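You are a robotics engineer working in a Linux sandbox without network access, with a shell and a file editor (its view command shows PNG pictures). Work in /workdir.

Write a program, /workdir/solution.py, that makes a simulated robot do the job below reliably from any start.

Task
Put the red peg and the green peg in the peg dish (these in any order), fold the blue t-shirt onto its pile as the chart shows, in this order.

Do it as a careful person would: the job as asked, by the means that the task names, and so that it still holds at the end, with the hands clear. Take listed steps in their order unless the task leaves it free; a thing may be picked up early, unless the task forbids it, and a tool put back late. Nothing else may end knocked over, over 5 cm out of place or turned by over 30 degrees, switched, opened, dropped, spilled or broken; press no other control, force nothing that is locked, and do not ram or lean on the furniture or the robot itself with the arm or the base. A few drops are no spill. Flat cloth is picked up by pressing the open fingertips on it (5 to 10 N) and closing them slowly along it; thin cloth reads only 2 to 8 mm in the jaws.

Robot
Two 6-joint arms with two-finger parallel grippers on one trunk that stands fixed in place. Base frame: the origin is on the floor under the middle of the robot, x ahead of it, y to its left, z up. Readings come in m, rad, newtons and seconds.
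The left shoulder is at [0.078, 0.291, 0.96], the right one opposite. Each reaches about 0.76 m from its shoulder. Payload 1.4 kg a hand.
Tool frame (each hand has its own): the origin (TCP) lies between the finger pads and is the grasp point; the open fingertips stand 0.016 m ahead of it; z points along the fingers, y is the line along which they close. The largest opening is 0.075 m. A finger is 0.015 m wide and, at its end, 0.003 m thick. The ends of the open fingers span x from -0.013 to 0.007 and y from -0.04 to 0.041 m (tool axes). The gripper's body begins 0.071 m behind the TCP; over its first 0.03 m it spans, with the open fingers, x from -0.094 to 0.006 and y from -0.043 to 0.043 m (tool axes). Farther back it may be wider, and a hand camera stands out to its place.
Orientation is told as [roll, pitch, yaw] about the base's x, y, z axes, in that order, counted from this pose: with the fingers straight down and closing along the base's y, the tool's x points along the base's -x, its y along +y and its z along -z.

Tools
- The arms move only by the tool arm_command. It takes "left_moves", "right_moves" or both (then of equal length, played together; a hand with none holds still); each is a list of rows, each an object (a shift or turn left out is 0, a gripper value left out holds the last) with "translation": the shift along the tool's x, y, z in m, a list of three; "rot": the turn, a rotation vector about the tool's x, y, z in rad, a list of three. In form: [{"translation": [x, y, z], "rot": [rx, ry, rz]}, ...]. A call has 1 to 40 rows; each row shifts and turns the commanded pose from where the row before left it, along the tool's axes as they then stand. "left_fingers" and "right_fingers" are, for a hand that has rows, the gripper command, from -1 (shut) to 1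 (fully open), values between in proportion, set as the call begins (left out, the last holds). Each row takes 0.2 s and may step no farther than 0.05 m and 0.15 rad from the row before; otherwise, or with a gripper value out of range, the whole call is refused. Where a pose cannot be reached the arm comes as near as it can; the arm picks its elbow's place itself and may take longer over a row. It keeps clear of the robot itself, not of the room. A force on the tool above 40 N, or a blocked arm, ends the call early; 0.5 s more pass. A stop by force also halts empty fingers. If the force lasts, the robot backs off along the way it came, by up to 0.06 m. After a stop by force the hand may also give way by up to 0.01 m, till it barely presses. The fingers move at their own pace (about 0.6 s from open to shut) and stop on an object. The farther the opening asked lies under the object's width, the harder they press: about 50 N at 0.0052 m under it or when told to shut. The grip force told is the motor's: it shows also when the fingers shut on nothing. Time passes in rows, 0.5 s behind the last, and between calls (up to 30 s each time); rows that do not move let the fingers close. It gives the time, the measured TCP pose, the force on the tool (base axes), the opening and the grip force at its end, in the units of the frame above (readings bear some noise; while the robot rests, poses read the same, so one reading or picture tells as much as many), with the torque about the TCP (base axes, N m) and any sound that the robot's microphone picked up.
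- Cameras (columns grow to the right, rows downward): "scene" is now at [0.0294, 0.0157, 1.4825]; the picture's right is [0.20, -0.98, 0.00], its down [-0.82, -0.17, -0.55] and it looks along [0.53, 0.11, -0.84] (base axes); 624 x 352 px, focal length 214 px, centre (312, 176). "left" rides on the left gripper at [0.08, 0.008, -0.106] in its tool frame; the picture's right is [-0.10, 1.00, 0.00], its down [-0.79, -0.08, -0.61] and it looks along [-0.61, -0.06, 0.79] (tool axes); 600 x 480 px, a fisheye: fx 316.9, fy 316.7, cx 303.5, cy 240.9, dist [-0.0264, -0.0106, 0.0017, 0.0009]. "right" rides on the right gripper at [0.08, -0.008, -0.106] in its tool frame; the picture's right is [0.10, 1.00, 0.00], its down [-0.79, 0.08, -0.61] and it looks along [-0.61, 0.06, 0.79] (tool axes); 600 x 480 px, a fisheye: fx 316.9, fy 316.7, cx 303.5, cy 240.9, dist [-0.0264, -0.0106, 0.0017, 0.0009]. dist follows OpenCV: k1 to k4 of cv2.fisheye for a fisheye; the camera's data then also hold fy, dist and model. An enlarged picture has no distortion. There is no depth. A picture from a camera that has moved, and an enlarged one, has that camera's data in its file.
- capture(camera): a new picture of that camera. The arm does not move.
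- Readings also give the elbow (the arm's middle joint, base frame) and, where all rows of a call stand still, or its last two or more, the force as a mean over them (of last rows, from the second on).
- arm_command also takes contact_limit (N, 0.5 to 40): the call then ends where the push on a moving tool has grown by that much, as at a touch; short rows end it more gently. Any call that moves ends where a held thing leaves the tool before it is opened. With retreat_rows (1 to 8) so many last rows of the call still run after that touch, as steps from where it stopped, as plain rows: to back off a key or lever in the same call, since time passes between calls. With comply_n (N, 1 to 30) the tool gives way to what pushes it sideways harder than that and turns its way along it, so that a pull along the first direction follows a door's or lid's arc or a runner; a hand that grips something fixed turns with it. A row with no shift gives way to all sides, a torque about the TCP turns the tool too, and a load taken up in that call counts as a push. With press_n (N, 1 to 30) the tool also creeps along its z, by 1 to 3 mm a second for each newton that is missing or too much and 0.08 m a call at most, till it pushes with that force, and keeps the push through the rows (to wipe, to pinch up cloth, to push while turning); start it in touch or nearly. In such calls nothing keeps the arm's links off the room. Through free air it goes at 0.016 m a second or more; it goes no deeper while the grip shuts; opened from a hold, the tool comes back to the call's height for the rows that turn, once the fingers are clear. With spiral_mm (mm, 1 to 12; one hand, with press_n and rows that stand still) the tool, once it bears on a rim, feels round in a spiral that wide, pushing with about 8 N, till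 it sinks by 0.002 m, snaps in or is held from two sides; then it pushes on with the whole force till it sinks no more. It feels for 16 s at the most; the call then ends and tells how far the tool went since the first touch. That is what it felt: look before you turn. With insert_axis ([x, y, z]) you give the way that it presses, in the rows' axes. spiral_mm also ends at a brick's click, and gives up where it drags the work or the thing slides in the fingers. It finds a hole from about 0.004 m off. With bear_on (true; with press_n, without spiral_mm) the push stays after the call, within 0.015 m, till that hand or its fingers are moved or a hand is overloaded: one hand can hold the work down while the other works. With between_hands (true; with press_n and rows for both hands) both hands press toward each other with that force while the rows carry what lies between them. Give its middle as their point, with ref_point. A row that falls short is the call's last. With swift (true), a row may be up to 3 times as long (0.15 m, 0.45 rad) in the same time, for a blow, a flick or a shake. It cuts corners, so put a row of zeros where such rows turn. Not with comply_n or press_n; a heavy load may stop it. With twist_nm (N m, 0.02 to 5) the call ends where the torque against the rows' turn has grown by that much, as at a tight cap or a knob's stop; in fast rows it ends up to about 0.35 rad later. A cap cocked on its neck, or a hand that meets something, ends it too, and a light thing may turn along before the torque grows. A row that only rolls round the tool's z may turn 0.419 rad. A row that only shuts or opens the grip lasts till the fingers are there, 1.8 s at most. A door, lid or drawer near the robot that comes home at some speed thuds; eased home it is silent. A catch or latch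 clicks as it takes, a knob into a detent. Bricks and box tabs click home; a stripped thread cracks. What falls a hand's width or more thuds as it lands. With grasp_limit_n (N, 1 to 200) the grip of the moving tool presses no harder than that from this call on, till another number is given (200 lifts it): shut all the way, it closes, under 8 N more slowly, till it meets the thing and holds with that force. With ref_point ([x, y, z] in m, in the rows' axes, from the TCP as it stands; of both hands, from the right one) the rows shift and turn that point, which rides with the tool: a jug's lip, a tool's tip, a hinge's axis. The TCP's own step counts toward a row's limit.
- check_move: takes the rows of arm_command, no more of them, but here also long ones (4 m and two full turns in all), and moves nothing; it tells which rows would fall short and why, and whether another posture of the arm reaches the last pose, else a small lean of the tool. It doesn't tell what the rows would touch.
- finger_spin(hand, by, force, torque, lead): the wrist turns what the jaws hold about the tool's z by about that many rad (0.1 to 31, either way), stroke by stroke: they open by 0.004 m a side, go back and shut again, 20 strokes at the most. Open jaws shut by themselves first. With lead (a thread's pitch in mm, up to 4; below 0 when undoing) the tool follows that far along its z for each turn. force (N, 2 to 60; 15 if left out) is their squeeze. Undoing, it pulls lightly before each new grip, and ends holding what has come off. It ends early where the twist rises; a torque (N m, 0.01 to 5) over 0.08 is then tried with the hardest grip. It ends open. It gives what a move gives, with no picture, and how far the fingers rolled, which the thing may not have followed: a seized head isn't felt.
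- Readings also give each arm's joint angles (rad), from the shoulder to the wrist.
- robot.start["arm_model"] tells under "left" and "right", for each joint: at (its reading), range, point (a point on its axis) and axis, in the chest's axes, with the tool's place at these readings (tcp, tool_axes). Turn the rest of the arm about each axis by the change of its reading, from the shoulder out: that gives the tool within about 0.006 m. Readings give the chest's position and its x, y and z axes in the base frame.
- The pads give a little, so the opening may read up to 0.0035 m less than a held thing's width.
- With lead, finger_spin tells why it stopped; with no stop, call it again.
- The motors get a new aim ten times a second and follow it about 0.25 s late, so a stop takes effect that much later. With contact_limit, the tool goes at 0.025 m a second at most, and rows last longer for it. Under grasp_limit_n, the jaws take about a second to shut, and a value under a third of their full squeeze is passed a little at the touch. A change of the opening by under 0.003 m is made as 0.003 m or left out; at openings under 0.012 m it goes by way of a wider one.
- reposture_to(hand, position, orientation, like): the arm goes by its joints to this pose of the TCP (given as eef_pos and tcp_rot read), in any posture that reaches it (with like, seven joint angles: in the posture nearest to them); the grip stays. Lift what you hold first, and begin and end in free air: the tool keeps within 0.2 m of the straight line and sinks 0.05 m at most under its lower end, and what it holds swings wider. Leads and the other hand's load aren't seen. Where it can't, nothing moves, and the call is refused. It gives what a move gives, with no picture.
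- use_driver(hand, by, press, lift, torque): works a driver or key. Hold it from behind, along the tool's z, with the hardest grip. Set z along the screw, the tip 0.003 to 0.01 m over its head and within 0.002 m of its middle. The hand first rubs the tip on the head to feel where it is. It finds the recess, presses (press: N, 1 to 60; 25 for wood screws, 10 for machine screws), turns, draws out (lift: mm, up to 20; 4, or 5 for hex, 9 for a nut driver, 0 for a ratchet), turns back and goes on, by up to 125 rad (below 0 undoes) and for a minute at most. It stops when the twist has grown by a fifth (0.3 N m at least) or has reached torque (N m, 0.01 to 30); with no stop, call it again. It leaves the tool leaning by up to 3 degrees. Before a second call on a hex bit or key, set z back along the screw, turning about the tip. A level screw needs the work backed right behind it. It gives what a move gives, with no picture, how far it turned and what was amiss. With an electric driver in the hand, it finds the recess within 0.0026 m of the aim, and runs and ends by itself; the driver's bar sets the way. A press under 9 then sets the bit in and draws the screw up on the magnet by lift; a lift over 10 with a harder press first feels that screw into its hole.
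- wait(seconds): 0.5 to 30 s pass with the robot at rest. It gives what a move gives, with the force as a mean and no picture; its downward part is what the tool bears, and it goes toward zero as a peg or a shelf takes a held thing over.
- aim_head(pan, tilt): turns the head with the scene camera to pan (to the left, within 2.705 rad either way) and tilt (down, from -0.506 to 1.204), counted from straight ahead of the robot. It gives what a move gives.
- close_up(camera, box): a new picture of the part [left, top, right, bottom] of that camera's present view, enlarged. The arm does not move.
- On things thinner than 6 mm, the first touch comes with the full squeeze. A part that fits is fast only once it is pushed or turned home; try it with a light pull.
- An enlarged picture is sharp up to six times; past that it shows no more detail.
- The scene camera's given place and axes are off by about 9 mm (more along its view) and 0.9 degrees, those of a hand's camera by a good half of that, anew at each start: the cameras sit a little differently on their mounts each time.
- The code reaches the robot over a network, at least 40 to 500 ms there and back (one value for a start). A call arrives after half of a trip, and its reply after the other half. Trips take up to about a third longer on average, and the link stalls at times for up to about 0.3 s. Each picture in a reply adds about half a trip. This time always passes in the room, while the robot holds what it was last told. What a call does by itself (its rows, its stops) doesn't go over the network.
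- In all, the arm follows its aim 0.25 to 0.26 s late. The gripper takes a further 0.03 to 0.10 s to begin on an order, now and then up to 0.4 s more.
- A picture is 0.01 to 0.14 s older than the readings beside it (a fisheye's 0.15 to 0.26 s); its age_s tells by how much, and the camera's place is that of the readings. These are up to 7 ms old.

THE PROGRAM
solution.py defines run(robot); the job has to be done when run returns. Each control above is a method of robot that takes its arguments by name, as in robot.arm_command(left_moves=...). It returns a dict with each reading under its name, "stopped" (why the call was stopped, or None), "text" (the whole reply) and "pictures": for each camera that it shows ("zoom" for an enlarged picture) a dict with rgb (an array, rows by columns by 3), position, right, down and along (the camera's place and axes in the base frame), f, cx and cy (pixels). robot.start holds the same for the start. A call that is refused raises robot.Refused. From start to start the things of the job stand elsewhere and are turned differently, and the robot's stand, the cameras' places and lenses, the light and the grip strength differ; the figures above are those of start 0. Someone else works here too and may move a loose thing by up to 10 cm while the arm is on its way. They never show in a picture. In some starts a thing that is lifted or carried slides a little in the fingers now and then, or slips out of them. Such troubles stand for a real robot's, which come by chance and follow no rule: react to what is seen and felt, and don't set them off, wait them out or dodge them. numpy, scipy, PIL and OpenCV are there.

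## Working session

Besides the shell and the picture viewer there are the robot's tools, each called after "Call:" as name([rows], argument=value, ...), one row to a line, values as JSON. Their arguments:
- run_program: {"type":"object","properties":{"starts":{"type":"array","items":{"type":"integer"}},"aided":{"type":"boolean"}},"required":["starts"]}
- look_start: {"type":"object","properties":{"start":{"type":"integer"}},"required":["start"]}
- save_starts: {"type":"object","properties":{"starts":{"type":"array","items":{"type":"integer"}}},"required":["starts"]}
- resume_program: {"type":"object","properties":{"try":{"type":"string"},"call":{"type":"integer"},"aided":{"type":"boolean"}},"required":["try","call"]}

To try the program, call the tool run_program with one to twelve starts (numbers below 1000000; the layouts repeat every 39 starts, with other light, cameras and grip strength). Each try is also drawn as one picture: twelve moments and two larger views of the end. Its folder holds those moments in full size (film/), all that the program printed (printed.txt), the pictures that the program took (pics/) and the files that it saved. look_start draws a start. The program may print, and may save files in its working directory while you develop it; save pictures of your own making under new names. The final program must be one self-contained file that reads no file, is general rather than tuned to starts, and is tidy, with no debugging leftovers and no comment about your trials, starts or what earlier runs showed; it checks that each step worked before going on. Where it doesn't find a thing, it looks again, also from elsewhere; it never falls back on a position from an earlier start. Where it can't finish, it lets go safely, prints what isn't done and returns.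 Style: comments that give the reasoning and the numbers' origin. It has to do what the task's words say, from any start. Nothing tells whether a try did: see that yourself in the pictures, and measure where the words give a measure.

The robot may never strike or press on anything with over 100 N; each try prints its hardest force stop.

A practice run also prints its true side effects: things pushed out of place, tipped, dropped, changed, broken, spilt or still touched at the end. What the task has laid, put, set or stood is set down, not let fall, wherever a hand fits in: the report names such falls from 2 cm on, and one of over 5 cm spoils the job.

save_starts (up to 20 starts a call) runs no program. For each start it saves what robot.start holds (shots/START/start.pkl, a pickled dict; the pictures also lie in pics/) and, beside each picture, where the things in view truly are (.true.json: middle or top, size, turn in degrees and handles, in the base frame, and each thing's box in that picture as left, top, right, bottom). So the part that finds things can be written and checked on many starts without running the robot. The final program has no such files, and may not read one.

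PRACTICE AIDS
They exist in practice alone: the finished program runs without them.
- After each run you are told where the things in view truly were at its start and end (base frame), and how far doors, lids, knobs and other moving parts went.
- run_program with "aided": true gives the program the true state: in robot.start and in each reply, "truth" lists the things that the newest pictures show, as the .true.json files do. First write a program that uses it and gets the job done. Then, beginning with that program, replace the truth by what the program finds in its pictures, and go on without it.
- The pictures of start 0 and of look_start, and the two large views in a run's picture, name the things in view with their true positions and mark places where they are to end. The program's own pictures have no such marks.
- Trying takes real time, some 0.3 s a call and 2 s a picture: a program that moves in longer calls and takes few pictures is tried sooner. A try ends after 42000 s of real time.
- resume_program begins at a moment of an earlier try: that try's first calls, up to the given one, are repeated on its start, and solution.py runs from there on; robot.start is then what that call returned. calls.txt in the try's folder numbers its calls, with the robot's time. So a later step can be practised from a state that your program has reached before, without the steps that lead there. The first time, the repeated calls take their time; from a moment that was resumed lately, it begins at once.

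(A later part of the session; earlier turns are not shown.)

```bash
cd /workdir; cat p/h_spread.py e.py
```

```text
# ---------------------------------------------------------------- spreading the shirt
# The outline of half the shirt as it lies flat: distance from the middle line, height above the hem.
PATTERN = np.array([[0.04, 0], [0.148, 0], [0.15, 0.245], [0.19, 0.23], [0.245, 0.305], [0.137, 0.378], [0.052, 0.423]])
HALF_BODY, SHIRT_LENGTH = PATTERN[2, 0], PATTERN[-1, 1]
LONGEST = 0.52                                  # the shirt's diagonal: it hangs no lower than this
FOLDED_WIDTH, FOLDED_LENGTH = 0.182, 0.22       # as the chart and the pile have them
FOLD = FOLDED_WIDTH / 2
TOLERANCE = 0.025                               # by the task, for the size and for the edges on the pile


class Stage:
    """The place on the table where the shirt is worked on, lying sideways, with the pile and the dish.

    "out" runs across the shirt, away from the robot, and "along" to the left.
    """

    def __init__(self, body, table):
        self.body, self.table = body, table
        self.pile = find_pile(body, table)
        self.dish = Box(body, 'dish', dish_map, DISH_SIZE, DISH_RIM, *rectangle(table.dish)[::2])
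        x, y, turn = (a.ravel() for a in np.meshgrid(
            np.arange(0.25, 0.6, 0.01), np.arange(-0.36, 0.36, 0.015), np.arange(-1.0, 0.55, 0.1)))
        middle = np.stack([x, y], -1)

        def spots(outs, alongs):
            return placed(np.array(list(itertools.product(outs, alongs))), middle, turn)

        covered = spots([-0.1, 0, 0.1, 0.2, 0.25], np.linspace(-0.23, 0.23, 5))
        cost = (beyond(0.025 - sample(distance_to(table.chart), covered)).max(1)
                + 3 * beyond(0.005 - sample(table.depth, covered)).max(1)
                + 2 * beyond(0.27 - spots([-0.11], [-0.18, 0.18])[..., 0]).max(1) + 0.05 * turn ** 2)
        for hand in BOTH:
            corners = np.hstack([spots([0.137], [0.197 * SIDE[hand]]), spots([0.18], [0.14 * SIDE[hand]])])
            cost += 6 * beyond(length(corners - WAIST[hand, :2]) - 0.48).max(1) ** 2
        best = np.argmin(cost)
        self.middle, self.out, self.along = middle[best], heading(turn[best]), across(heading(turn[best]))
        note('stage', self.middle, turn[best], 'cost', cost[best])  #dev

    def at(self, out, along=0.0):
        """A place on the stage, as the hands reckon it."""
        offset = (self.body.offset(LEFT) + self.body.offset(RIGHT)) / 2
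        return self.middle + offset + out * self.out + along * self.along

    def shirt(self, height=0.003):
        """Map of the shirt, from a picture of the stage or else of the whole table."""
        for region in (self.middle + np.array([[-0.2, -0.38], [0.36, 0.38], [-0.2, 0.38], [0.36, -0.38]]), None):
            self.view = self.body.scene(region)
            allowed = ~grown(self.pile.cover, 0.012) & ~self.table.chart & (self.table.depth > -0.06)
            if found := parts(cloth_map(self.view, TABLE + height) & allowed & (length(MAP_POINTS) < 0.95), 0.006):
                tell(self.body, 'seen')  #dev
                return found[0]
        raise Trouble('the shirt is not in sight')

    def free(self, *things):
        """Map of the distance to the chart, some other things, and the table's edge."""
        return np.minimum(distance_to(np.any([self.table.chart, *things], 0)), self.table.depth + 0.03)

    def clear(self):
        """Slide the pile and the dish out of the 0.26 m to either side that the shirt takes."""
        for box, side, other in ((self.pile, -1, self.dish), (self.dish, 1, self.pile)):
            def gap(middle, angle):
                return np.min(side * (placed(CORNERS * box.size, middle, angle) - self.middle) @ self.along, -1)

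            def cost(middle, angle):
                return (beyond(0.285 - gap(middle, angle)) + 0.2 * box.from_home(middle, angle)
                        + beyond(0.05 - sample(self.table.depth, middle)) + beyond(0.32 - middle[..., 0]))

            if gap(box.middle, box.angle) < 0.25:
                if box is self.pile:
                    box.drag(cost)
                else:
                    box.push(cost, self.free(other.map, self.shirt()))

    def restore(self):
        for box, other in ((self.pile, self.dish), (self.dish, self.pile)):
            if box.from_home(box.middle, box.angle) > 0.025:
                box.push(box.from_home, self.free(other.map))


class Lie:
    """How the shirt lies, by the outline of its far side: its hem's middle, and its ways across and up."""

    def __init__(self, cloth, stage):
        edge, start = along_border(PATTERN, 0.016) - [0.1, 0.2], MAP_POINTS[cloth].mean(0) + 0.08 * stage.out
        fits = [fit_shape(cloth, edge * [1, -SIDE[hand]], start, bearing(stage.out), 0.12, 0.7) for hand in BOTH]
        # The outer half of the sleeve does not count in the end; it does no harm if that lies tucked in.
        fits = [fit_shape(cloth, edge[edge[:, 0] < 0.08] * [1, -SIDE[hand]], *fits[hand][1:], 0.012, 0.12) for hand in BOTH]
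        self.hem_hand = int(np.argmin([fit[0] for fit in fits]))
        misfit, middle, angle = fits[self.hem_hand]
        self.cloth, self.out = cloth, heading(angle)
        self.up = -SIDE[self.hem_hand] * across(self.out)
        self.origin = middle - 0.1 * self.out - 0.2 * self.up
        # A smooth side fits within 0.005 m, and the shirt then shows 0.11 square metres.
        self.flat = misfit < 0.007 and area(cloth) > 0.09
        point, inward, straight = straight_side(cloth, -self.out)
        self.fold, self.inward = point, -inward
        folds = [(self.at(0, up) - point) @ self.inward for up in (0.0, SHIRT_LENGTH)]
        self.neat = self.flat and straight > 0.22 and all(abs(fold - FOLD) < TOLERANCE for fold in folds)
        note('lie: misfit', misfit, 'area', area(cloth), 'flat', self.flat, 'hem', self.hem_hand, 'turn', np.degrees(angle), 'straight', straight, 'folds', np.array(folds), 'neat', self.neat)  #dev

    def at(self, out, up):
        return self.origin + out * self.out + up * self.up


def hanging(body, stage, hands):
    """How far the shirt hangs below the hands at most, and over half of their spread; and whether its print shows."""
    view, tips = body.scene(), np.array([body.tip(hand) for hand in hands])
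    line = np.linspace(tips[0] + at_height(0.06 * stage.along, 0.0), tips[-1] - at_height(0.06 * stage.along, 0.0), 100)
    drops = np.arange(0.03, tips[0, 2] - TABLE + 0.03, 0.004)
    pixels = view.pixels(line - drops[:, None, None] * UP)
    columns, rows = np.moveaxis(np.clip(pixels, 0, np.array(view.blue.shape[::-1]) - 1).astype(int), -1, 0)
    shown = sample(grown(stage.pile.cover, 0.02).astype(float), view.cast(pixels, TABLE)) == 0
    lowest = np.sort(np.max((view.blue[rows, columns] & shown) * drops[:, None], 0))
    suns = np.count_nonzero((view.sun[rows, columns] & shown)[drops < 0.27])
    note('hung', lowest[-3], 'median', np.median(lowest), 'low quarter', lowest[25], 'sun', suns, 'spread', length(tips[0] - tips[-1])); look(body, 'hung')  #dev
    return np.clip(lowest[-3], 0.18, LONGEST), lowest[40], suns > 15


def draw_taut(body, middle, way, height):
    """Lift the shirt by both hands and part them till it is taut. Returns how far apart they are."""
    lift(body, abreast(middle, way, max(spread_of(body), 0.2)), height)
    # Taut cloth holds the soft arms back by about half of a step.
    while (spread := spread_of(body)) < LONGEST - 0.03:
        carry(body, {hand: [at_height(place, TABLE + height)] for hand, place in abreast(middle, way, spread + 0.045).items()})
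        note('spread', spread, 'gain', spread_of(body) - spread)  #dev
        if spread_of(body) < spread + 0.031:
            break
    return spread_of(body) - 0.015


def best_tip(stage, cloth, hands, direction=None):
    """The hand, and the pick, for the tip that stands out the most in a direction, or else from the middle."""
    border, middle = outline(grown(grown(cloth, -0.007), 0.007)), MAP_POINTS[cloth].mean(0)
    reach = length(border[:, None] - WAIST[hands, :2])
    worth = (length(border - middle) if direction is None else (border - middle) @ unit(direction))
    worth -= 2 * (beyond(reach.min(1) - PINCH_REACH - 0.01) + beyond(0.02 - sample(stage.table.depth, border))
                  + beyond(0.27 - border[:, 0]))
    tip = border[np.argmax(ndimage.uniform_filter1d(worth, 5, mode='wrap'))]
    point = within(cloth, tip)
    return hands[np.argmin(length(tip - WAIST[hands, :2]))], (point, bearing(across(tip - point)), np.pi / 2)


def trail(body, stage, hand):
    """Hang the shirt from one hand and draw its lowest end out on the table, for the other hand."""
    way = SIDE[hand] * stage.along
    lift(body, {hand: stage.at(0.02) - 0.13 * way}, LONGEST + 0.02)
    lay(body, {hand: stage.at(0.02) + 0.21 * way}, way, hanging(body, stage, [hand])[0], 0.35, 0.06)
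    return {1 - hand: -way}


def shake_out(body, stage, newer):
    """Hang the shirt taut between the hands and lay it down. Returns where to look for the next tips.

    What hangs lowest is a corner. While the hands have opposite corners the shirt hangs doubled
    and short; then the newer grip stays, and that corner is the next one.
    """
    spread = draw_taut(body, stage.at(0.16), -stage.out, 0.48)
    hung, mostly, _ = hanging(body, stage, BOTH)
    if hung < 0.36:
        side, older = SIDE[newer], 1 - newer
        ends = abreast(stage.at(-0.1, side * min(0.15 - spread / 2, 0)), -stage.out, spread)
        lay(body, ends, -stage.out, hung, np.clip(0.62 - stage.middle[0], 0.16, hung), 0.08)
        carry(body, {older: [at_height(stage.at(-0.07, -side * min(spread / 2, 0.17)), TABLE + 0.03)]})
        let_go(body, [older])
        body.park([older])
        return {older: stage.out + 0.3 * side * stage.along}
    if mostly > 0.36:
        # It hangs by the hem or the shoulders, and is turned so that it comes to lie sideways.
        way = -stage.along
        middle = stage.at(max(0.0, 0.28 + spread / 2 - stage.middle[0]))
        carry(body, {hand: [at_height(place, TABLE + 0.48)] for hand, place in abreast(middle - 0.2 * way, way, spread).items()})
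        lay(body, abreast(middle + 0.19 * way, way, spread), way, hung, 0.41)
    else:
        lay(body, abreast(stage.at(-0.1), -stage.out, spread), -stage.out, hung, 0.35)
    if body.tip(LEFT)[2] > TABLE + 0.035:
        carry(body, {hand: [at_height(body.tip(hand), TABLE + 0.02)] for hand in BOTH})
    let_go(body, BOTH)
    body.park()
    return {hand: stage.out + SIDE[hand] * stage.along for hand in BOTH}


def turn_over(body, stage, lie):
    """Lift the shirt by the line on which its far side is to be folded, and lay it down toward the robot.

    That turns it over, with that side and its sleeve folded in on top. Returns whether it then
    lies face down.
    """
    hem, shoulder = chord(lie.cloth, lie.at(FOLD - 0.003, 0.2), lie.up)
    hem = chord(lie.cloth, hem + 0.018 * lie.up, lie.out)[1] - (HALF_BODY - FOLD + 0.005) * lie.out
    pinch(body, lie.cloth, {lie.hem_hand: (hem, bearing(lie.out), 0.4),
                            1 - lie.hem_hand: (shoulder - 0.022 * lie.up, bearing(lie.out), 0.4)})
    # The shoulders need the most reach later on, so it is laid as far toward the hem's side as
    # leaves the near hem corner within reach of the other hand.
    shifts = SIDE[lie.hem_hand] * np.linspace(-0.06, 0.03, 10)
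    corners = stage.at(-0.075, shifts[:, None] + 0.18 * SIDE[lie.hem_hand])
    shift = shifts[np.argmin(np.abs(length(corners - WAIST[1 - lie.hem_hand, :2]) - 0.56))]
    ends = abreast(stage.at(-FOLD, shift), -stage.out, spread_of(body) + 0.012)
    # The sleeve hangs 0.34 m, curled toward the robot, and is brushed out over the table first,
    # from as far out as the chart allows. The side seam hangs 0.245 m, and is drawn 0.03 m.
    far = min(0.385, *(sample(distance_to(stage.table.chart), end + 0.25 * stage.out) + 0.235 for end in ends.values()))
    lift(body, {hand: end + far * stage.out for hand, end in ends.items()}, 0.365)
    face_down = hanging(body, stage, BOTH)[2]
    lay(body, ends, -stage.out, 0.245, 0.275, first=[(far - 0.01, 0.325), (0.29, 0.3)])
    look(body, 'laid')  #dev
    let_go(body, BOTH)
    body.park()
    return face_down


def put_down(body, stage):
    """Set down on the stage what the hands still hold, and open them."""
    held = [hand for hand in BOTH if holds(body, hand) and body.tip(hand)[2] > TABLE + 0.035]
    with contextlib.suppress(Slip):
        if held:
            places = abreast(stage.at(0.0), -stage.out, 0.2)
            carry(body, {hand: [at_height(places[hand], max(body.tip(hand)[2], TABLE + 0.12)),
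                                at_height(places[hand], TABLE + 0.03)] for hand in held}, swing=False)
    let_go(body, BOTH)
    body.park()


def spread_out(body, stage):
    """Work on the shirt till it lies face down with its near side folded in; returns how it lies."""
    wanted, face_down, tries = {}, False, 0
    for _ in range(ROUNDS):
        cloth = stage.shirt()
        try:
            lie = None if len(wanted) == 1 else Lie(cloth, stage)
            if lie and lie.neat and face_down:
                return lie
            face_down = False
            if lie and lie.flat:
                face_down = turn_over(body, stage, lie)
                wanted = {hand: stage.out + SIDE[hand] * stage.along for hand in BOTH}
                continue
            picks = dict(best_tip(stage, cloth, [hand], direction) for hand, direction in wanted.items())
            # Both far corners are taken at once, unless they are one, or that has twice been in vain.
            tries += len(picks) == 2
            if not picks or len(picks) == 2 and (tries > 2 or length(picks[LEFT][0] - picks[RIGHT][0]) < 0.18):
                picks, tries = dict([best_tip(stage, cloth, BOTH)]), 0
            note('ROUND', list(picks), 'area', area(cloth))  #dev
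            pinch(body, cloth, picks)
            newer = max(picks)
            wanted = shake_out(body, stage, newer) if holds(body, 1 - newer) else trail(body, stage, newer)
        except Slip as slip:
            note('SLIP', slip)  #dev
            put_down(body, stage)
            wanted = {}
    raise Trouble('the shirt could not be spread out')


ROUNDS, PEEK, CAP = 12, True, 150
def main(robot):
    emu = "EMU" in globals(); flat = _os.environ.get('FLAT')
    if emu:
        for k, p in enumerate(EMU.pegs): p[0][:2] = np.array(EMU.L['dish'][:2]) + [0, 0.04 * k - 0.02]
    body = resumed(robot); table = Table(body); stage = Stage(body, table)
    if emu and flat:
        globals().update(TOLERANCE=0.06, ROUNDS=5)
        stage.clear(); EMU.cl.place(stage.at(0.01), bearing(int(flat) * stage.along), False); EMU.cl.settle(0.2)
    if not emu: stage.clear = lambda: None; globals().update(TOLERANCE=0.05, ROUNDS=3, CAP=100)
    fold_shirt(body, stage); stage.restore(); slabs(body); note('ALL DONE')
```

```bash
cd /workdir; cat p/b_kin.py p/c_plan.py tools/dev.py
```

```text
# ---------------------------------------------------------------- kinematics
# The lengths and ranges are those of robot.start["arm_model"], in closed form: a waist,
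# three parallel pitch joints, a sideways lean and a roll whose axis misses the fingers.
# All places of a hand in this program are those of its tip, the middle between the fingertips.
SIDE = np.array([1.0, -1.0])
WAIST = np.array([[0.06, 0.3, 0.96], [0.06, -0.3, 0.96]])
SHOULDER, UPPER_ARM, FOREARM, WRIST, ELBOW_ZERO = 0.02, 0.264, 0.2523, 0.0739, 0.2401
TIP = 0.016                                                    # fingertips ahead of the TCP
WRIST_TO_TIP = np.array([0.044, 0.0, 0.1664 + TIP])
# The ranges less 0.06 rad for corrections; the elbow also stays 0.3 rad short of straight.
JOINT_MIN = np.array([-2.52, -1.47, ELBOW_ZERO + 0.3, -1.47, 0.1, -2.0])
JOINT_MAX = np.array([2.95, 2.0, 2.99, 1.47, 3.04, 2.0])
STIFFNESS = np.array([80.0, 80.0, 80.0, 10.0, 10.0, 10.0])    # N m/rad, torque over lag
DOWN = np.diag([-1.0, 1.0, -1.0])                              # tool axes at roll = pitch = yaw = 0
FULL_OPENING = 0.075
# Balls (x, y, z, radius in tool axes) that cover fingers, body, wrist and hand camera.
TOOL_BALLS = np.array(
    [[0, 0, 0, 0.014], [-0.008, 0, -0.025, 0.025], [-0.025, 0, -0.05, 0.035]]
    + [[x, y, -0.085, 0.022] for x in (-0.078, -0.044, -0.01) for y in (-0.028, 0.028)]
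    + [[-0.044, 0, -0.125, 0.034], [-0.044, 0, -0.166, 0.038],
       [0.08, 0, -0.106, 0.018], [0.035, 0, -0.12, 0.018]]) - [0, 0, TIP, 0]
FOREARM_BALLS = np.linspace(0, 1, 5)[:, None]
RADII = np.r_[TOOL_BALLS[:, 3], np.full(len(FOREARM_BALLS), 0.04)]


def forward(hand, q):
    """Tip, tool axes and ball centres for joint angles; hand may be an array of hands."""
    side = SIDE[hand][..., None]
    waist, shoulder, elbow, pitch, lean, roll = np.moveaxis(q, -1, 0)[..., None]
    out = at_height(heading(-(side * waist)[..., 0]), 0.0)

    def link(angle):
        return np.sin(angle) * out + np.cos(angle) * UP

    pitch, lean, roll = shoulder + elbow + pitch, side * (lean - np.pi / 2), -side * roll
    first = WAIST[hand] + SHOULDER * out + UPPER_ARM * link(shoulder)
    forearm = FOREARM * link(shoulder + elbow - ELBOW_ZERO)
    ahead, aside, back = link(pitch), at_height(across(out), 0.0), link(pitch + np.pi / 2)
    z = np.cos(lean) * ahead + np.sin(lean) * aside
    y = np.cos(lean) * aside - np.sin(lean) * ahead
    axes = np.stack([np.cos(roll) * back + np.sin(roll) * y,
                     np.cos(roll) * y - np.sin(roll) * back, z], -1)
    tip = first + forearm + WRIST * ahead + axes @ WRIST_TO_TIP
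    balls = np.concatenate([tip[..., None, :] + TOOL_BALLS[:, :3] @ np.swapaxes(axes, -1, -2),
                            first[..., None, :] + FOREARM_BALLS * forearm[..., None, :]], -2)
    return tip, axes, balls


def inverse(hand, tip, axes):
    """Joint angles for tool poses; a pose beyond reach gives a straight elbow."""
    side, wrist = SIDE[hand], tip - axes @ WRIST_TO_TIP - WAIST[hand]
    azimuth, x, z = bearing(wrist), axes[..., 0], axes[..., 2]
    out = at_height(heading(azimuth), 0.0)
    pitch = wrap(np.arctan2(np.sum(z * out, -1), z[..., 2]) - 2.0) + 2.0
    lean = np.arcsin(np.clip(np.sum(z * np.cross(UP, out), -1), -1, 1))
    back = np.cos(pitch)[..., None] * out - np.sin(pitch)[..., None] * UP
    roll = np.arctan2(np.sum(x * np.cross(z, back), -1), np.sum(x * back, -1))
    far = length(wrist[..., :2]) - SHOULDER - WRIST * np.sin(pitch)
    high = wrist[..., 2] - WRIST * np.cos(pitch)
    bend = np.arccos(np.clip((far ** 2 + high ** 2 - UPPER_ARM ** 2 - FOREARM ** 2)
                             / (2 * UPPER_ARM * FOREARM), -1, 1))
    shoulder = np.arctan2(far, high) - np.arctan2(FOREARM * np.sin(bend),
                                                  UPPER_ARM + FOREARM * np.cos(bend))
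    elbow = bend + ELBOW_ZERO
    return np.stack([-side * azimuth, shoulder, elbow, pitch - shoulder - elbow,
                     np.pi / 2 + side * lean, -side * roll], -1)


def tool_axes(yaw, tilt):
    """Fingers down, closing across the direction yaw, their tips tilted toward it."""
    yaw, tilt = np.broadcast_arrays(yaw, tilt)
    toward = at_height(heading(yaw), 0.0)
    y = np.cross(UP, toward)
    z = np.sin(tilt)[..., None] * toward - np.cos(tilt)[..., None] * UP
    return np.stack([np.cross(y, z), y, z], -1)


def turned(axes, angle):
    return Rotation.from_rotvec(angle * UP).as_matrix() @ axes


def leaned(axes, lean):
    """Tool axes turned so that the wrist moves toward a level vector, by its length in rad."""
    return Rotation.from_rotvec(at_height(across(lean), 0.0)).as_matrix() @ axes


def pressing(hand, q, force):
    """The joint command that makes the soft arm at q push straight down with that force."""
    probes = forward(hand, q + 1e-4 * np.vstack([np.zeros(6), np.eye(6)]))[0][:, 2]
    return q - force * (probes[1:] - probes[0]) / 1e-4 / STIFFNESS


# ---------------------------------------------------------------- maps and motion planning
CELL = 0.002                                     # side of a map cell, m
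MAP_ORIGIN, MAP_SHAPE = np.array([-0.1, -0.9]), (550, 900)     # rows along x, columns along y
MAP_POINTS = MAP_ORIGIN + CELL * np.stack(np.indices(MAP_SHAPE), -1)
# The trunk's shoulder plate, with the 0.017 m that the robot itself keeps from it.
PLATE = np.array([[-0.3, -0.427, 0.853], [0.174, 0.427, 0.912]])
MARGIN = 0.012                                   # covers the arms' lag and reading errors
# The robot keeps its arms apart as if the balls were this much larger, the wrist's most of all.
WIDE_RADII = RADII + np.r_[np.full(10, 0.008), 0.035, 0.008, 0.008, np.full(len(FOREARM_BALLS), 0.02)]
BOTH = np.array([LEFT, RIGHT])


def sample(field, xy):
    cells = np.moveaxis((np.asarray(xy)[..., :2] - MAP_ORIGIN) / CELL, -1, 0)
    flat = ndimage.map_coordinates(field, cells.reshape(2, -1), float, order=1, mode='nearest')
    return flat.reshape(cells.shape[1:])


def distance_to(mask):
    """Distance of each map cell from a region, below zero inside it."""
    outside, inside = (cv2.distanceTransform(m.astype(np.uint8), cv2.DIST_L2, 5)
                       for m in (mask == 0, mask != 0))
    return np.clip((outside - inside) * CELL, -1, 1)


def box_distance(excess):
    return length(np.maximum(excess, 0)) + np.minimum(excess.max(-1), 0)


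class Room:
    """What the arms keep clear of: table, trunk, and named blocks that stand on the table."""

    def __init__(self):
        self.blocks = {}

    def put(self, name, mask, top):
        self.blocks[name] = (distance_to(mask), top)

    def clearance(self, balls):
        """Free space round each ball; the two finger balls may touch the table."""
        free = box_distance(np.abs(balls - PLATE.mean(0)) - np.ptp(PLATE, axis=0) / 2)
        free[..., 2:] = np.minimum(free[..., 2:], balls[..., 2:, 2] - TABLE)
        for field, top in self.blocks.values():
            excess = np.stack([sample(field, balls), balls[..., 2] - top], -1)
            free = np.minimum(free, box_distance(excess))
        return free - RADII


def arm_gaps(a, b):
    """Free space between each ball of one arm and each of the other."""
    square = (np.sum(a * a, -1)[..., :, None] + np.sum(b * b, -1)[..., None, :]
              - 2 * a @ np.swapaxes(b, -1, -2))
    return np.sqrt(np.maximum(square, 0)) - WIDE_RADII[:, None] - WIDE_RADII


def refine(room, path, fixed, points, axes, pull, twist):
    """Bend a joint path (steps, hands, joints) toward wanted tips and axes (Gauss-Newton).

    pull and twist weigh the points and axes; what is marked fixed stays. The weights put
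    joint ranges and clearance first, then the points, the axes and smoothness. Returns the
    path and its worst fault in metres: a point missed, or a ball far inside the margin.
    """
    steps = len(path)
    loose = np.repeat(~fixed.ravel(), 6)
    change = np.diff(np.eye(steps), axis=0)
    smooth = np.kron(0.03 ** 2 * change.T @ change, np.diag([1, 1, 1, 0.4, 0.4, 0.3] * 2))
    probes = 1e-4 * np.vstack([np.zeros(12), np.eye(12)]).reshape(13, 1, 2, 6)

    def errors(q):
        tip, now, balls = forward(BOTH, q)
        gaps = arm_gaps(balls[..., 0, :, :], balls[..., 1, :, :])
        free = np.minimum(room.clearance(balls), np.stack([gaps.min(-1), gaps.min(-2)], -2))
        turn = (now - axes) * twist[..., None, None]
        return np.concatenate([pull[..., None] * (tip - points), 2 * np.minimum(free - MARGIN, 0),
                               turn[..., 1], turn[..., 2],
                               2 * (q - np.clip(q, JOINT_MIN, JOINT_MAX))], -1)

    def cost(q):
        return np.sum(errors(q) ** 2) + q.ravel() @ smooth @ q.ravel()

    worst, damping = cost(path), 1e-3
    for _ in range(30):
        error = errors(path + probes).reshape(13, steps, -1)
        slope = np.moveaxis(error[1:] - error[0], 0, 1) / 1e-4
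        normal = smooth.copy()
        for k, block in enumerate(slope @ np.swapaxes(slope, 1, 2)):
            normal[12 * k:12 * k + 12, 12 * k:12 * k + 12] += block
        descent = -(slope @ error[0][..., None]).ravel() - smooth @ path.ravel()
        normal, before = normal[np.ix_(loose, loose)], worst
        for _ in range(7):
            trial = path.copy()
            trial.reshape(-1)[loose] += np.linalg.solve(normal + damping * np.eye(len(normal)),
                                                        descent[loose])
            if (value := cost(trial)) < worst:
                path, worst, damping = trial, value, damping / 4
                break
            damping = damping * 6 + 1e-5
        if before - worst < 0.003 * before:
            break
    path = np.where(fixed[..., None], path, np.clip(path, JOINT_MIN - 0.02, JOINT_MAX + 0.02))
    error = errors(path)
    fault = np.maximum(length(error[..., :3]) * (pull >= 1),
                       -error[..., 3:3 + len(RADII)].min(-1) / 2)
    return path, np.max(fault * ~fixed)


def plan_transit(room, start, goals, height=TABLE + 0.115):
    """A path to joint goals {hand: q} that climbs steeply and crosses above the heap."""
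    end = np.array([goals.get(hand, start[hand]) for hand in BOTH])
    share = 0.5 - 0.5 * np.cos(np.linspace(0, np.pi, 14))
    path = start + share[:, None, None] * (end - start)
    points, axes, _ = forward(BOTH, path)
    ramps = [points[k, :, 2] + 3 * length((points - points[k])[..., :2]) for k in (0, -1)]
    points[..., 2] = np.maximum(points[..., 2], np.minimum(height, np.minimum(*ramps)))
    fixed = np.tile([hand not in goals for hand in BOTH], (len(path), 1))
    fixed[[0, -1]] = True
    weights = np.ones(fixed.shape)
    return refine(room, path, fixed, points, axes, 0.2 * weights, 0.01 * weights)


def plan_carry(room, start, tracks, turns=None, twist=0.012):
    """A path on which tips follow {hand: points} and keep their axes, or take on {hand: axes}."""
    steps = 1 + len(next(iter(tracks.values())))
    path = np.tile(start, (steps, 1, 1))
    points, axes, _ = forward(BOTH, path)
    fixed = np.ones((steps, 2), bool)
    for hand, track in tracks.items():
        points[1:, hand], fixed[1:, hand] = track, False
    for hand, end in (turns or {}).items():
        if end.ndim == 2:
            turn = Rotation.from_matrix(end @ axes[0, hand].T).as_rotvec()
            end = Rotation.from_rotvec(np.linspace(0 * turn, turn, steps)[1:]).as_matrix() @ axes[0, hand]
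        axes[1:, hand] = end
    weights = np.ones(fixed.shape)
    return refine(room, path, fixed, points, axes, weights, twist * weights)


def grips(room, hand, point, closing, slack, max_tilt, later=None):
    """Poses with both fingertips level at a point, best first: their costs and joints.

    closing is the wanted direction of the jaws' travel, and slack how far it may be off;
    max_tilt is passed only where nothing else reaches.
    later is a place that the hand should also reach with that grip, and its turn on the way.
    """
    off, flip, tilt = (a.ravel() for a in np.meshgrid(
        np.linspace(-1, 1, 15), (-0.5 * np.pi, 0.5 * np.pi), np.linspace(-1, 1, 19) * (max_tilt + 0.225)))
    axes = tool_axes(closing + off * slack + flip, tilt)
    tip = point + 0.007 * np.abs(np.sin(tilt))[:, None] * UP
    q = inverse(hand, np.stack([tip, tip + 0.04 * UP]), axes)
    spare = np.minimum(q - JOINT_MIN, JOINT_MAX - q).min((0, 2))
    free = room.clearance(forward(hand, q[0])[2]).min(-1)
    cost = (0.5 * off ** 2 + 4 * tilt ** 2 + 25 * beyond(np.abs(tilt) - max_tilt) + 0.05 * q[0, :, 5] ** 2
            + 2 * beyond(0.15 - spare) + 30 * beyond(2 * MARGIN - free) + 100 * beyond(MARGIN - free))
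    if later is not None:
        then = inverse(hand, later[0], turned(axes, later[1]))
        cost += 15 * length(forward(hand, then)[0] - later[0]) + 3 * beyond(np.abs(then[:, 5]) - JOINT_MAX[5])
    order = [k for k in np.argsort(cost) if spare[k] > 0 and free[k] > MARGIN / 2]
    return cost[order], q[0, order]


def best_pair(left, right):
    """The cheapest two grips, one of each hand, that keep the arms apart: cost and joints."""
    if not (len(left[0]) and len(right[0])):
        return np.inf, None
    (cost_l, q_l), (cost_r, q_r) = ([a[::len(a) // 130 + 1] for a in g] for g in (left, right))
    gap = arm_gaps(forward(LEFT, q_l)[2][:, None], forward(RIGHT, q_r)[2]).min((-1, -2))
    cost = np.where(gap > 0, cost_l[:, None] + cost_r + 15 * beyond(0.035 - gap) + 100 * beyond(MARGIN - gap), np.inf)
    i, j = np.unravel_index(np.argmin(cost), cost.shape)
    return cost[i, j], {LEFT: q_l[i], RIGHT: q_r[j]}


# ---- development only
import time as _time, builtins as _b, pickle as _pk, traceback as _tb
np.set_printoptions(precision=3, suppress=True, linewidth=220)
_log = open('log.txt', 'w')
_T0 = _time.time(); CAP = 55; import os as _os, re as _re; START = int(_re.findall(r'\d+', _os.getcwd())[-1])
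def note(*a): _b.print('   #', *[round(float(x), 4) if isinstance(x, (float, np.floating)) else x for x in a], file=_log, flush=True)
def dump(name, img): cv2.imwrite(name + '.png', img)
class Spy:
    def __init__(s, r): s.r = r; s.start = r.start; s.Refused = r.Refused; s.n = 0; s.body = None; s.truth = r.start.get('truth'); s.cpu = _time.process_time()
    def __getattr__(s, name):
        def call(**kw):
            if _time.time() - _T0 > CAP * 60: raise TimeoutError('dev cap')
            t = _time.time(); cpu = _time.process_time() - s.cpu; r = getattr(s.r, name)(**kw); s.n += 1; s.truth = r.get('truth', s.truth)
            hs = [h for h in HANDS if h + '_moves' in kw and h + '_eef_pos' in r]
            msg = f"{s.n:3d} t={r.get('t')} cpu {cpu:.1f} real {_time.time() - t:.0f} {name} " + ' '.join(f'{k}={len(v) if "moves" in k else round(v, 2) if isinstance(v, float) else v}' for k, v in kw.items())
            for h in hs: msg += f"\n      {h[0]} p={np.array(r[h + '_eef_pos'])} F={r[h + '_contact_force']} w={r[h + '_gripper_width']}"
            for l in r['text'].split('\n'):
                if l and not l.startswith(('t:', 'chest', 'head', 'left_', 'right_', 'left joints allow', 'right joints allow')) and name not in ('capture', 'close_up'): msg += '\n      !! ' + l[:600]
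            _b.print(msg, file=_log, flush=True); s.cpu = _time.process_time(); return r
        return call
def true(body, name='blue t-shirt'):
    return next((t for t in body.robot.truth or [] if t['name'] == name and 'centre' in t), None)
_send0 = Body._send
def _send1(s, path, hands, opening, **o):
    ok = _send0(s, path, hands, opening, **o)
    note('lag mm', *[((s.pose(h)[0] - forward(h, s.aim[h])[0]) * 1000).round(0) for h in hands], 'mrad', *[((s.aim[h] - s.joints()[h]) * 1000).round(0) for h in hands]); return ok
Body._send = _send1
def run(robot):
    try: main(Spy(robot))
    except Exception: note(_tb.format_exc())
def look(body, tag):
    p = np.array([body.tip(h) for h in BOTH if np.abs(body.aim[h] - PARK[h]).max() > 0.2]); m = p.mean(0)
    c = body.wide.pixels(m - UP * max(m[2] - TABLE - 0.04, 0) / 2 + [0.04, 0, 0]); r = np.array([110, 62]) * (1.4 if m[2] > 1.05 else 1.0)
    body.robot.close_up(camera='scene', box=np.clip([c - r, c + r], 0, [624, 352]).astype(int).ravel().tolist()); tell(body, tag)
def tell(body, tag):
    t = true(body); note('TRUE', tag, t and {k: t.get(k) for k in ('own_corners', 'neck', 'lies_open', 'top_z', 'size', 'centre', 'yaw')}, 'tips', body.tip(0), body.tip(1))
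PEEK = False
def peek(body, hands):
    if PEEK:
        for h in hands: body.robot.capture(camera=HANDS[h])
def resumed(robot):
    robot.start = dict(robot.start); robot.start['pictures'] = {h: robot.capture(camera=h)['pictures'][h] for h in HANDS}
    return Body(robot)
def slabs(body): note('TRUE', [(t['name'][:6], t['centre'], t.get('yaw', t.get('turn_deg'))) for t in body.robot.truth or [] if t['name'] in ('folded blue t-shirt', 'peg dish') and 'centre' in t])
```

```bash
cd /workdir; cat p/d_see.py p/f_pegs.py
```

```text
# ---------------------------------------------------------------- seeing
class View:
    """One picture: its geometry, and the colour classes of its pixels."""

    def __init__(self, picture):
        self.rgb = np.asarray(picture['rgb'])
        self.position = np.array(picture['position'], float)
        self.axes = np.array([picture[k] for k in ('right', 'down', 'along')], float)
        self.focal = np.array([picture['f'], picture.get('fy', picture['f'])])
        self.centre = np.array([picture['cx'], picture['cy']])
        self.fisheye = picture['dist'] if picture.get('model') == 'fisheye' else None
        # Logarithms of colour ratios do not change with shade; the 6 calms dark pixels.
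        red, green, blue = np.moveaxis(
            np.log(cv2.GaussianBlur(self.rgb.astype(np.float32), (0, 0), 0.7) + 6), -1, 0)
        r, b = red - green, blue - green
        self.warmth, self.light = r - b, np.maximum(np.maximum(red, green), blue)
        self.vivid = np.abs(r)
        # Wood reads r = 0 to 0.2 and b = -0.1 to -0.4; each limit is about half way to a thing.
        lit = self.light > np.log(30)
        self.red = lit & (r + 0.5 * b > 0.25) & (r > 0.35)
        self.green = lit & (r < -0.12) & (b < -0.2) & (r + b < -0.5)
        self.yellow = lit & (b < -0.9) & (np.abs(r - 0.1) < 0.3)
        self.blue = lit & (b - r > 0.42) & (b > 0.08)
        # The printed sun is paler than the dish, but has blue all round it.
        within_blue = ndimage.binary_fill_holes(ndimage.binary_dilation(self.blue, iterations=2))
        self.sun = within_blue & (b < -0.55) & (np.abs(r - 0.1) < 0.3)

    def _radius(self, angle):
        if self.fisheye is None:
            return np.tan(np.minimum(angle, 1.5))
        return angle * np.polyval(np.r_[self.fisheye[::-1], 1], angle ** 2)

    def pixels(self, points):
        local = (points - self.position) @ self.axes.T
        off_axis = length(local[..., :2]) + 1e-9
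        scale = self._radius(np.arctan2(off_axis, local[..., 2])) / off_axis
        return self.centre + self.focal * local[..., :2] * scale[..., None]

    def rays(self, pixels):
        offset = (np.asarray(pixels, float) - self.centre) / self.focal
        table = np.linspace(0, 1.4, 400)
        angle = np.interp(length(offset), self._radius(table), table)
        return at_height(unit(offset) * np.sin(angle)[..., None], np.cos(angle)) @ self.axes

    def cast(self, pixels, z):
        """Where the pixels' rays meet the level z."""
        rays = self.rays(pixels)
        return (self.position + rays * (z - self.position[2]) / np.minimum(rays[..., 2:], -0.02))[..., :2]

    def on_level(self, z, *images, points=MAP_POINTS):
        """Pixel images laid out as maps, as if all they show lay at the level z."""
        where = np.clip(self.pixels(at_height(points, z)), -9, 9999).astype(np.float32)
        maps = [cv2.remap(image.astype(np.float32), where, None, cv2.INTER_LINEAR) for image in images]
        return [m > 0.5 if image.dtype == bool else m for m, image in zip(maps, images)]


def disc(radius):
    return cv2.getStructuringElement(cv2.MORPH_ELLIPSE, (2 * round(radius / CELL) + 1,) * 2)


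def grown(mask, by):
    """A map region grown by some metres, or shrunk if they are below zero."""
    return (cv2.dilate if by > 0 else cv2.erode)(mask.astype(np.uint8), disc(abs(by))) > 0


def area(mask):
    return np.count_nonzero(mask) * CELL ** 2


def parts(mask, least):
    """The connected parts of a map region that cover at least some square metres, largest first."""
    _, labels, facts, _ = cv2.connectedComponentsWithStats(mask.astype(np.uint8))
    sizes = facts[1:, cv2.CC_STAT_AREA] * CELL ** 2
    return [labels == k + 1 for k in np.argsort(-sizes) if sizes[k] >= least]


def outline(mask):
    """The outer border of a region's largest part, anticlockwise, in metres."""
    borders = cv2.findContours(mask.astype(np.uint8), cv2.RETR_EXTERNAL, cv2.CHAIN_APPROX_NONE)[0]
    return MAP_ORIGIN + CELL * max(borders, key=cv2.contourArea)[:, 0, ::-1]


def polygon(corners):
    cells = np.round(16 * (np.asarray(corners) - MAP_ORIGIN) / CELL).astype(np.int32)
    return cv2.fillPoly(np.zeros(MAP_SHAPE, np.uint8), [cells[:, ::-1]], 1, shift=4) > 0


def hull(mask):
    return polygon(cv2.convexHull(MAP_POINTS[mask].astype(np.float32))[:, 0])


def rectangle(mask):
    """Middle, size (short, long) and direction of the long side of the least box round a region."""
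    middle, size, degrees = cv2.minAreaRect(MAP_POINTS[mask].astype(np.float32))
    return np.array(middle), np.sort(size), np.radians(degrees + 90 * (size[0] < size[1]))


def box_of(mask, up):
    """Middle, direction, width and length of a boxy region that lies within 0.35 rad of a direction.

    The outermost 2 % at each side do not count, so that a small tip does not move the box.
    """
    ups = heading(bearing(up) + np.linspace(-0.35, 0.35, 71))
    axes = np.stack([across(ups), ups], 1)
    low, high = np.percentile(axes @ MAP_POINTS[mask].T, [2, 98], axis=-1)
    best = np.argmin(ndimage.uniform_filter1d(np.prod(high - low, -1), 7))
    return (low + high)[best] / 2 @ axes[best], ups[best], *(high - low)[best] / 0.96


def straight_side(mask, outward):
    """A point on the longest straight piece of a region's border that faces about outward,
    that piece's own normal, and its length."""
    border = outline(mask)
    normals = -across(unit(np.roll(border, -5, 0) - np.roll(border, 5, 0)))
    border = border[(normals @ outward > 0.85) & ((border - MAP_POINTS[mask].mean(0)) @ outward > 0)]
    if len(border) < 10:
        return MAP_POINTS[mask].mean(0), outward, 0.0
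    reach = heading(bearing(outward) + np.linspace(-0.3, 0.3, 41)) @ border.T
    on_line = (np.abs(reach[:, ::3, None] - reach[:, None]) < 0.004).reshape(-1, len(border))
    points = border[on_line[np.argmax(on_line.sum(1))]]
    normal = np.linalg.eigh(np.cov(points.T))[1][:, 0]
    normal *= np.sign(normal @ outward)
    return points.mean(0) + CELL / 2 * normal, normal, len(points) * CELL


def along_border(corners, step):
    """Points at even steps on the lines through some corners."""
    way = np.r_[0, np.cumsum(length(np.diff(corners, axis=0)))]
    return np.stack([np.interp(np.arange(0, way[-1], step), way, a) for a in np.transpose(corners)], -1)


def fit_shape(mask, shape, middle, angle, span, swing):
    """Shift and turn points, from a guessed pose, till they lie on a region's border.

    Returns their root mean square distance from it, and the pose. No point counts for more
    than 0.02 m, so that a part may be hidden or touch something else.
    """
    field = np.minimum(np.abs(distance_to(mask)), 0.02) ** 2
    for span, step, swing, turns in ((span, 0.012, swing, 21), (0.014, 0.002, swing / 8, 11)):
        steps = np.arange(-span, span + 1e-6, step)
        middles = middle + np.stack(np.meshgrid(steps, steps), -1).reshape(-1, 2)
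        angles = angle + np.linspace(-swing, swing, turns)
        misfit = np.array([sample(field, middles[:, None] + shape @ [way, across(way)]).mean(1)
                           for way in heading(angles)])
        i, j = np.unravel_index(np.argmin(misfit), misfit.shape)
        middle, angle = middles[j], angles[i]
    return np.sqrt(misfit.min()), middle, angle


def cloth_map(view, z=TABLE):
    """Map of the blue cloth, with its print: all that is less warm than wood between blue."""
    blue, warmth, light = view.on_level(z, view.blue, view.warmth, view.light)
    blue = grown(grown(blue, -0.002), 0.002)
    closed = grown(grown(blue, 0.016), -0.016)
    ring = grown(closed, 0.03) & ~closed & (light > np.log(90))
    if not ring.any():
        return blue
    pale = (warmth < np.median(warmth[ring]) - 0.2) & (light > np.log(90))
    return ndimage.binary_fill_holes(blue | closed & pale)


def find_front(view, things):
    """Map of how far each cell lies behind the table's front edge.

    The edge is the longest straight step from dim to bright that has all things behind it.
    If none shows, the table reaches under the trunk.
    """
    light = cv2.GaussianBlur(view.on_level(TABLE, view.light)[0], (0, 0), 2)
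    seen = ~grown((light < np.log(85)) | things, 0.014) & (length(MAP_POINTS - [0.3, 0]) < 0.65)
    slope = np.stack(np.gradient(light), -1)
    seen &= length(slope) > 0.008
    points, slope, held = MAP_POINTS[seen], unit(slope[seen]), MAP_POINTS[things][::20]
    best = (0.3 * 0.004 / CELL ** 2, heading(0.0), 0.1)      # an edge shows for 0.3 m at least
    for inward in heading(np.radians(np.arange(-70, 70, 0.5))):
        along = slope @ inward
        votes, steps = np.histogram(points @ inward, 200, (-0.2, 0.6),
                                    weights=np.sign(along) * (np.abs(along) > 0.95))
        votes = np.convolve(votes, [0.25, 0.5, 0.25], 'same') * (steps[1:] < np.min(held @ inward) + 0.02)
        if votes.max() > best[0]:
            best = (votes.max(), inward, steps[np.argmax(votes) + 1])
    return MAP_POINTS @ best[1] - best[2]


def find_chart(view, things, depth):
    """Map of the chart, which stands on the table and is less warm in colour than the wood."""
    warmth, light = (cv2.medianBlur(m, 5) for m in view.on_level(TABLE, view.warmth, view.light))
    ring = grown(things, 0.05) & ~grown(things, 0.025) & (depth > 0.02) & (light > np.log(90))
    pale = ((warmth < np.median(warmth[ring]) - 0.12) & (light > np.median(light[ring]) - 0.3)
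            & (np.abs(depth - 0.47) < 0.27) & ~grown(things, 0.01) & (length(MAP_POINTS) < 1.0))
    writing = np.abs(cv2.Laplacian(light, cv2.CV_32F))
    found = parts(grown(grown(pale, 0.008), -0.028), 0.004)
    if not found:
        return np.zeros(MAP_SHAPE, bool)
    return hull(grown(max(found, key=lambda part: writing[part].sum()), 0.022))


def find_cloths(view):
    """Maps of the broad blue things within reach, from left to right."""
    blue = cloth_map(view) & (length(MAP_POINTS - [0.1, 0]) < 0.85)
    cores = parts(grown(blue, -0.024), 0.0005)
    found = [grown(core, 0.04) & blue for core in cores if length(MAP_POINTS[core].mean(0)) < 0.85]
    return sorted(found, key=lambda part: -MAP_POINTS[part][:, 1].mean())


def find_prints(view, z):
    """The suns of face-up shirts: where each is, and the direction from the waves under it to it."""
    yellow, blue, light = view.on_level(z, view.sun, view.blue, view.light)
    white = ~blue & ~yellow & (light > np.log(110)) & grown(cloth_map(view, z), -0.006)
    prints = []
    for part in parts(grown(yellow, -0.004), 0.0002):
        sun = MAP_POINTS[part].mean(0)
        waves = MAP_POINTS[white & (np.abs(length(MAP_POINTS - sun) - 0.07) < 0.022)]
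        if len(waves) > 30:
            prints.append((sun, bearing(sun - waves.mean(0))))
    return prints


def dish_map(view, z):
    """Map of the yellow dish as if it lay at the level z; empty if it does not show."""
    yellow = grown(grown(view.on_level(z, view.yellow)[0], 0.006), -0.006)
    found = parts(yellow & (length(MAP_POINTS) < 1.0), 0.006)
    return hull(found[0]) if found else np.zeros(MAP_SHAPE, bool)


def find_dish(view):
    """Map of the yellow dish at the height of its rim, or None."""
    dish = dish_map(view, TABLE + 0.025)
    return dish if dish.any() else None


# ---------------------------------------------------------------- the table and the pegs
PEG_HEIGHT, DISH_FLOOR, DISH_RIM, PILE_TOP = 0.016, TABLE + 0.004, TABLE + 0.03, TABLE + 0.042


class Table:
    """Where things are, as the head camera last saw them with the arms parked."""

    def __init__(self, body):
        self.body = body
        body.park()
        body.robot.aim_head(pan=0.0, tilt=1.0)
        self.depth = self.chart = self.pile = None
        self.survey()

    def survey(self):
        self.body.park()
        view = self.view = self.body.scene()
        cloths, self.dish = find_cloths(view), find_dish(view)
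        if not cloths or self.dish is None:
            raise Trouble('the shirt or the dish is not in sight')
        room, things = self.body.room, np.any(cloths + [self.dish], 0)
        if self.depth is None:
            self.depth = find_front(view, things)
            self.chart = find_chart(view, things, self.depth)
            room.put('chart', self.chart, TABLE + 0.27)
        self.shirt = cloths[0]
        self.pile = hull(cloths[-1]) if len(cloths) > 1 else np.zeros(MAP_SHAPE, bool)
        room.put('pile', self.pile, PILE_TOP)
        room.put('dish', self.dish & ~grown(self.dish, -0.006), DISH_RIM)

    def free_ground(self):
        """Map of the distance to the nearest thing or edge."""
        return np.minimum(distance_to(self.shirt | self.pile | self.dish | self.chart), self.depth)


def find_peg(view, colour, allowed):
    """Middle and direction of the peg of that colour within a map region, or None."""
    mask, vivid, light = view.on_level(TABLE + PEG_HEIGHT / 2, getattr(view, colour), view.vivid, view.light)
    found = parts(grown(grown(mask & allowed, 0.006), -0.006), 0.0003)
    for part in sorted(found, key=lambda part: -np.percentile(vivid[part], 90)):
        middle, size, _ = rectangle(part)
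        on_table = np.percentile(light[grown(part, 0.03) & ~part], 75) > np.log(120)
        if size[0] < 0.045 and size[1] < 0.11 and on_table:
            return middle, bearing(np.linalg.eigh(np.cov(MAP_POINTS[part].T))[1][:, 1])
    return None


def peg_route(room, peg, goals, max_tilt):
    """The best hand, and its grips on a peg and at one of some goals (point, direction, slack).

    Both grips have nearly the same tilt, so that the peg comes down level.
    """
    best = (np.inf, None)
    for hand in BOTH:
        cost, q = grips(room, hand, at_height(peg[0], TABLE), peg[1] + np.pi / 2, 0.25, max_tilt)
        for point, direction, slack in goals if len(q) else []:
            cost_to, q_to = grips(room, hand, point, direction + np.pi / 2, slack, max_tilt)
            tilt, tilt_to = (forward(hand, a)[1][:, 2, 0] for a in (q, q_to))
            total = cost[:, None] + cost_to + np.where(np.abs(tilt[:, None] - tilt_to) < 0.14, 0, np.inf)
            if total.size and total.min() < best[0]:
                i, j = np.unravel_index(np.argmin(total), total.shape)
                best = (total.min(), (hand, q[i], q_to[j]))
    return best[1]


def peg_goals(table, colour):
    """Places for a peg in the dish, and free spots on the way there for a change of hands."""
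    middle, _, turn = rectangle(table.dish)
    other = find_peg(table.view, 'green' if colour == 'red' else 'red', grown(table.dish, -0.01))
    # The pegs lie side by side, 0.022 m to either side of the dish's middle.
    ways = turn + np.pi / 2 * np.arange(4)
    if other is not None:
        ways = [min(other[1] + np.pi * np.arange(2),
                    key=lambda way: across(heading(way)) @ (other[0] - middle))]
    free = MAP_POINTS[(table.free_ground() > 0.06) & (MAP_POINTS[..., 0] > 0.24)][::41]
    spots = free[np.argsort(length(free - [0.3, 0.05]))[:40:4]]
    return ([(at_height(middle + 0.022 * across(heading(way)), DISH_FLOOR), way, 0.5) for way in ways],
            [(at_height(spot, TABLE), 0.0, np.pi / 2) for spot in spots])


def carry_peg(body, table, colour, peg):
    """One try to bring a peg into the dish, or else to where the other hand reaches it."""
    in_dish, on_the_way = peg_goals(table, colour)
    # Look from close by, since the peg may have been moved and the head camera is 0.02 m off.
    for _ in range(3):
        for max_tilt, direct in itertools.product((0.5, 0.75), (True, False)):
            goals = in_dish if direct else [g for g in on_the_way if length(g[0][:2] - peg[0]) > 0.15]
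            if route := peg_route(body.room, peg, goals, max_tilt):
                break
        else:
            raise Trouble(f'the {colour} peg is out of reach')
        hand, grip, goal = route
        body.park([1 - hand])
        body.transit({hand: shifted(hand, grip, 0.06 * UP)}, opening=FULL_OPENING)
        planned, peg = peg, find_peg(body.hand_view(hand), colour, length(MAP_POINTS - peg[0]) < 0.15)
        note('peg', colour, planned, 'hand', hand, 'dish', bool(direct), 'seen', peg)  #dev
        if peg is None:
            return
        if length(peg[0] - planned[0]) < 0.025 and abs(wrap(peg[1] - planned[1], np.pi)) < 0.2:
            break
    low = forward(hand, grip)[0] + at_height(peg[0] - planned[0], 0.0)
    body.press({hand: low}, 5.0, opening=0.042)
    body.fingers([hand], 0.0, grasp_limit_n=25)
    held = 0.008 < body.opening(hand) < 0.024
    if not (body.lead({hand: [low + 0.06 * UP]}, opening=None if held else 0.042) and held
            and body.transit({hand: shifted(hand, goal, 0.06 * UP)}, speed=0.24)):
        return
    low = forward(hand, goal)[0]
    if direct:
        dish = find_dish(body.hand_view(hand))
        note('dish', rectangle(table.dish)[0], dish is not None and rectangle(dish))  #dev
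        if dish is not None and rectangle(dish)[1][0] > 0.1:
            low[:2] += rectangle(dish)[0] - rectangle(table.dish)[0]
            body.room.put('dish', dish & ~grown(dish, -0.006), DISH_RIM)
    body.press({hand: low}, 4.0)
    body.fingers([hand], 0.032, grasp_limit_n=200)
    body.lead({hand: [low + 0.06 * UP]})


def put_pegs(body, table):
    for _ in range(10):
        reach = (table.depth > 0) & (length(MAP_POINTS) < 0.9) & ~table.chart & ~table.pile
        pegs = {colour: find_peg(table.view, colour, reach) for colour in ('red', 'green')}
        loose = [colour for colour, peg in pegs.items()
                 if peg is None or sample(distance_to(table.dish), peg[0]) > -0.008]
        if not loose:
            return
        found = [colour for colour in loose if pegs[colour]]
        if not found:
            raise Trouble(f'the {loose[0]} peg is not in sight')
        carry_peg(body, table, found[0], pegs[found[0]])
        table.survey()
    raise Trouble('the pegs are not in the dish')
```

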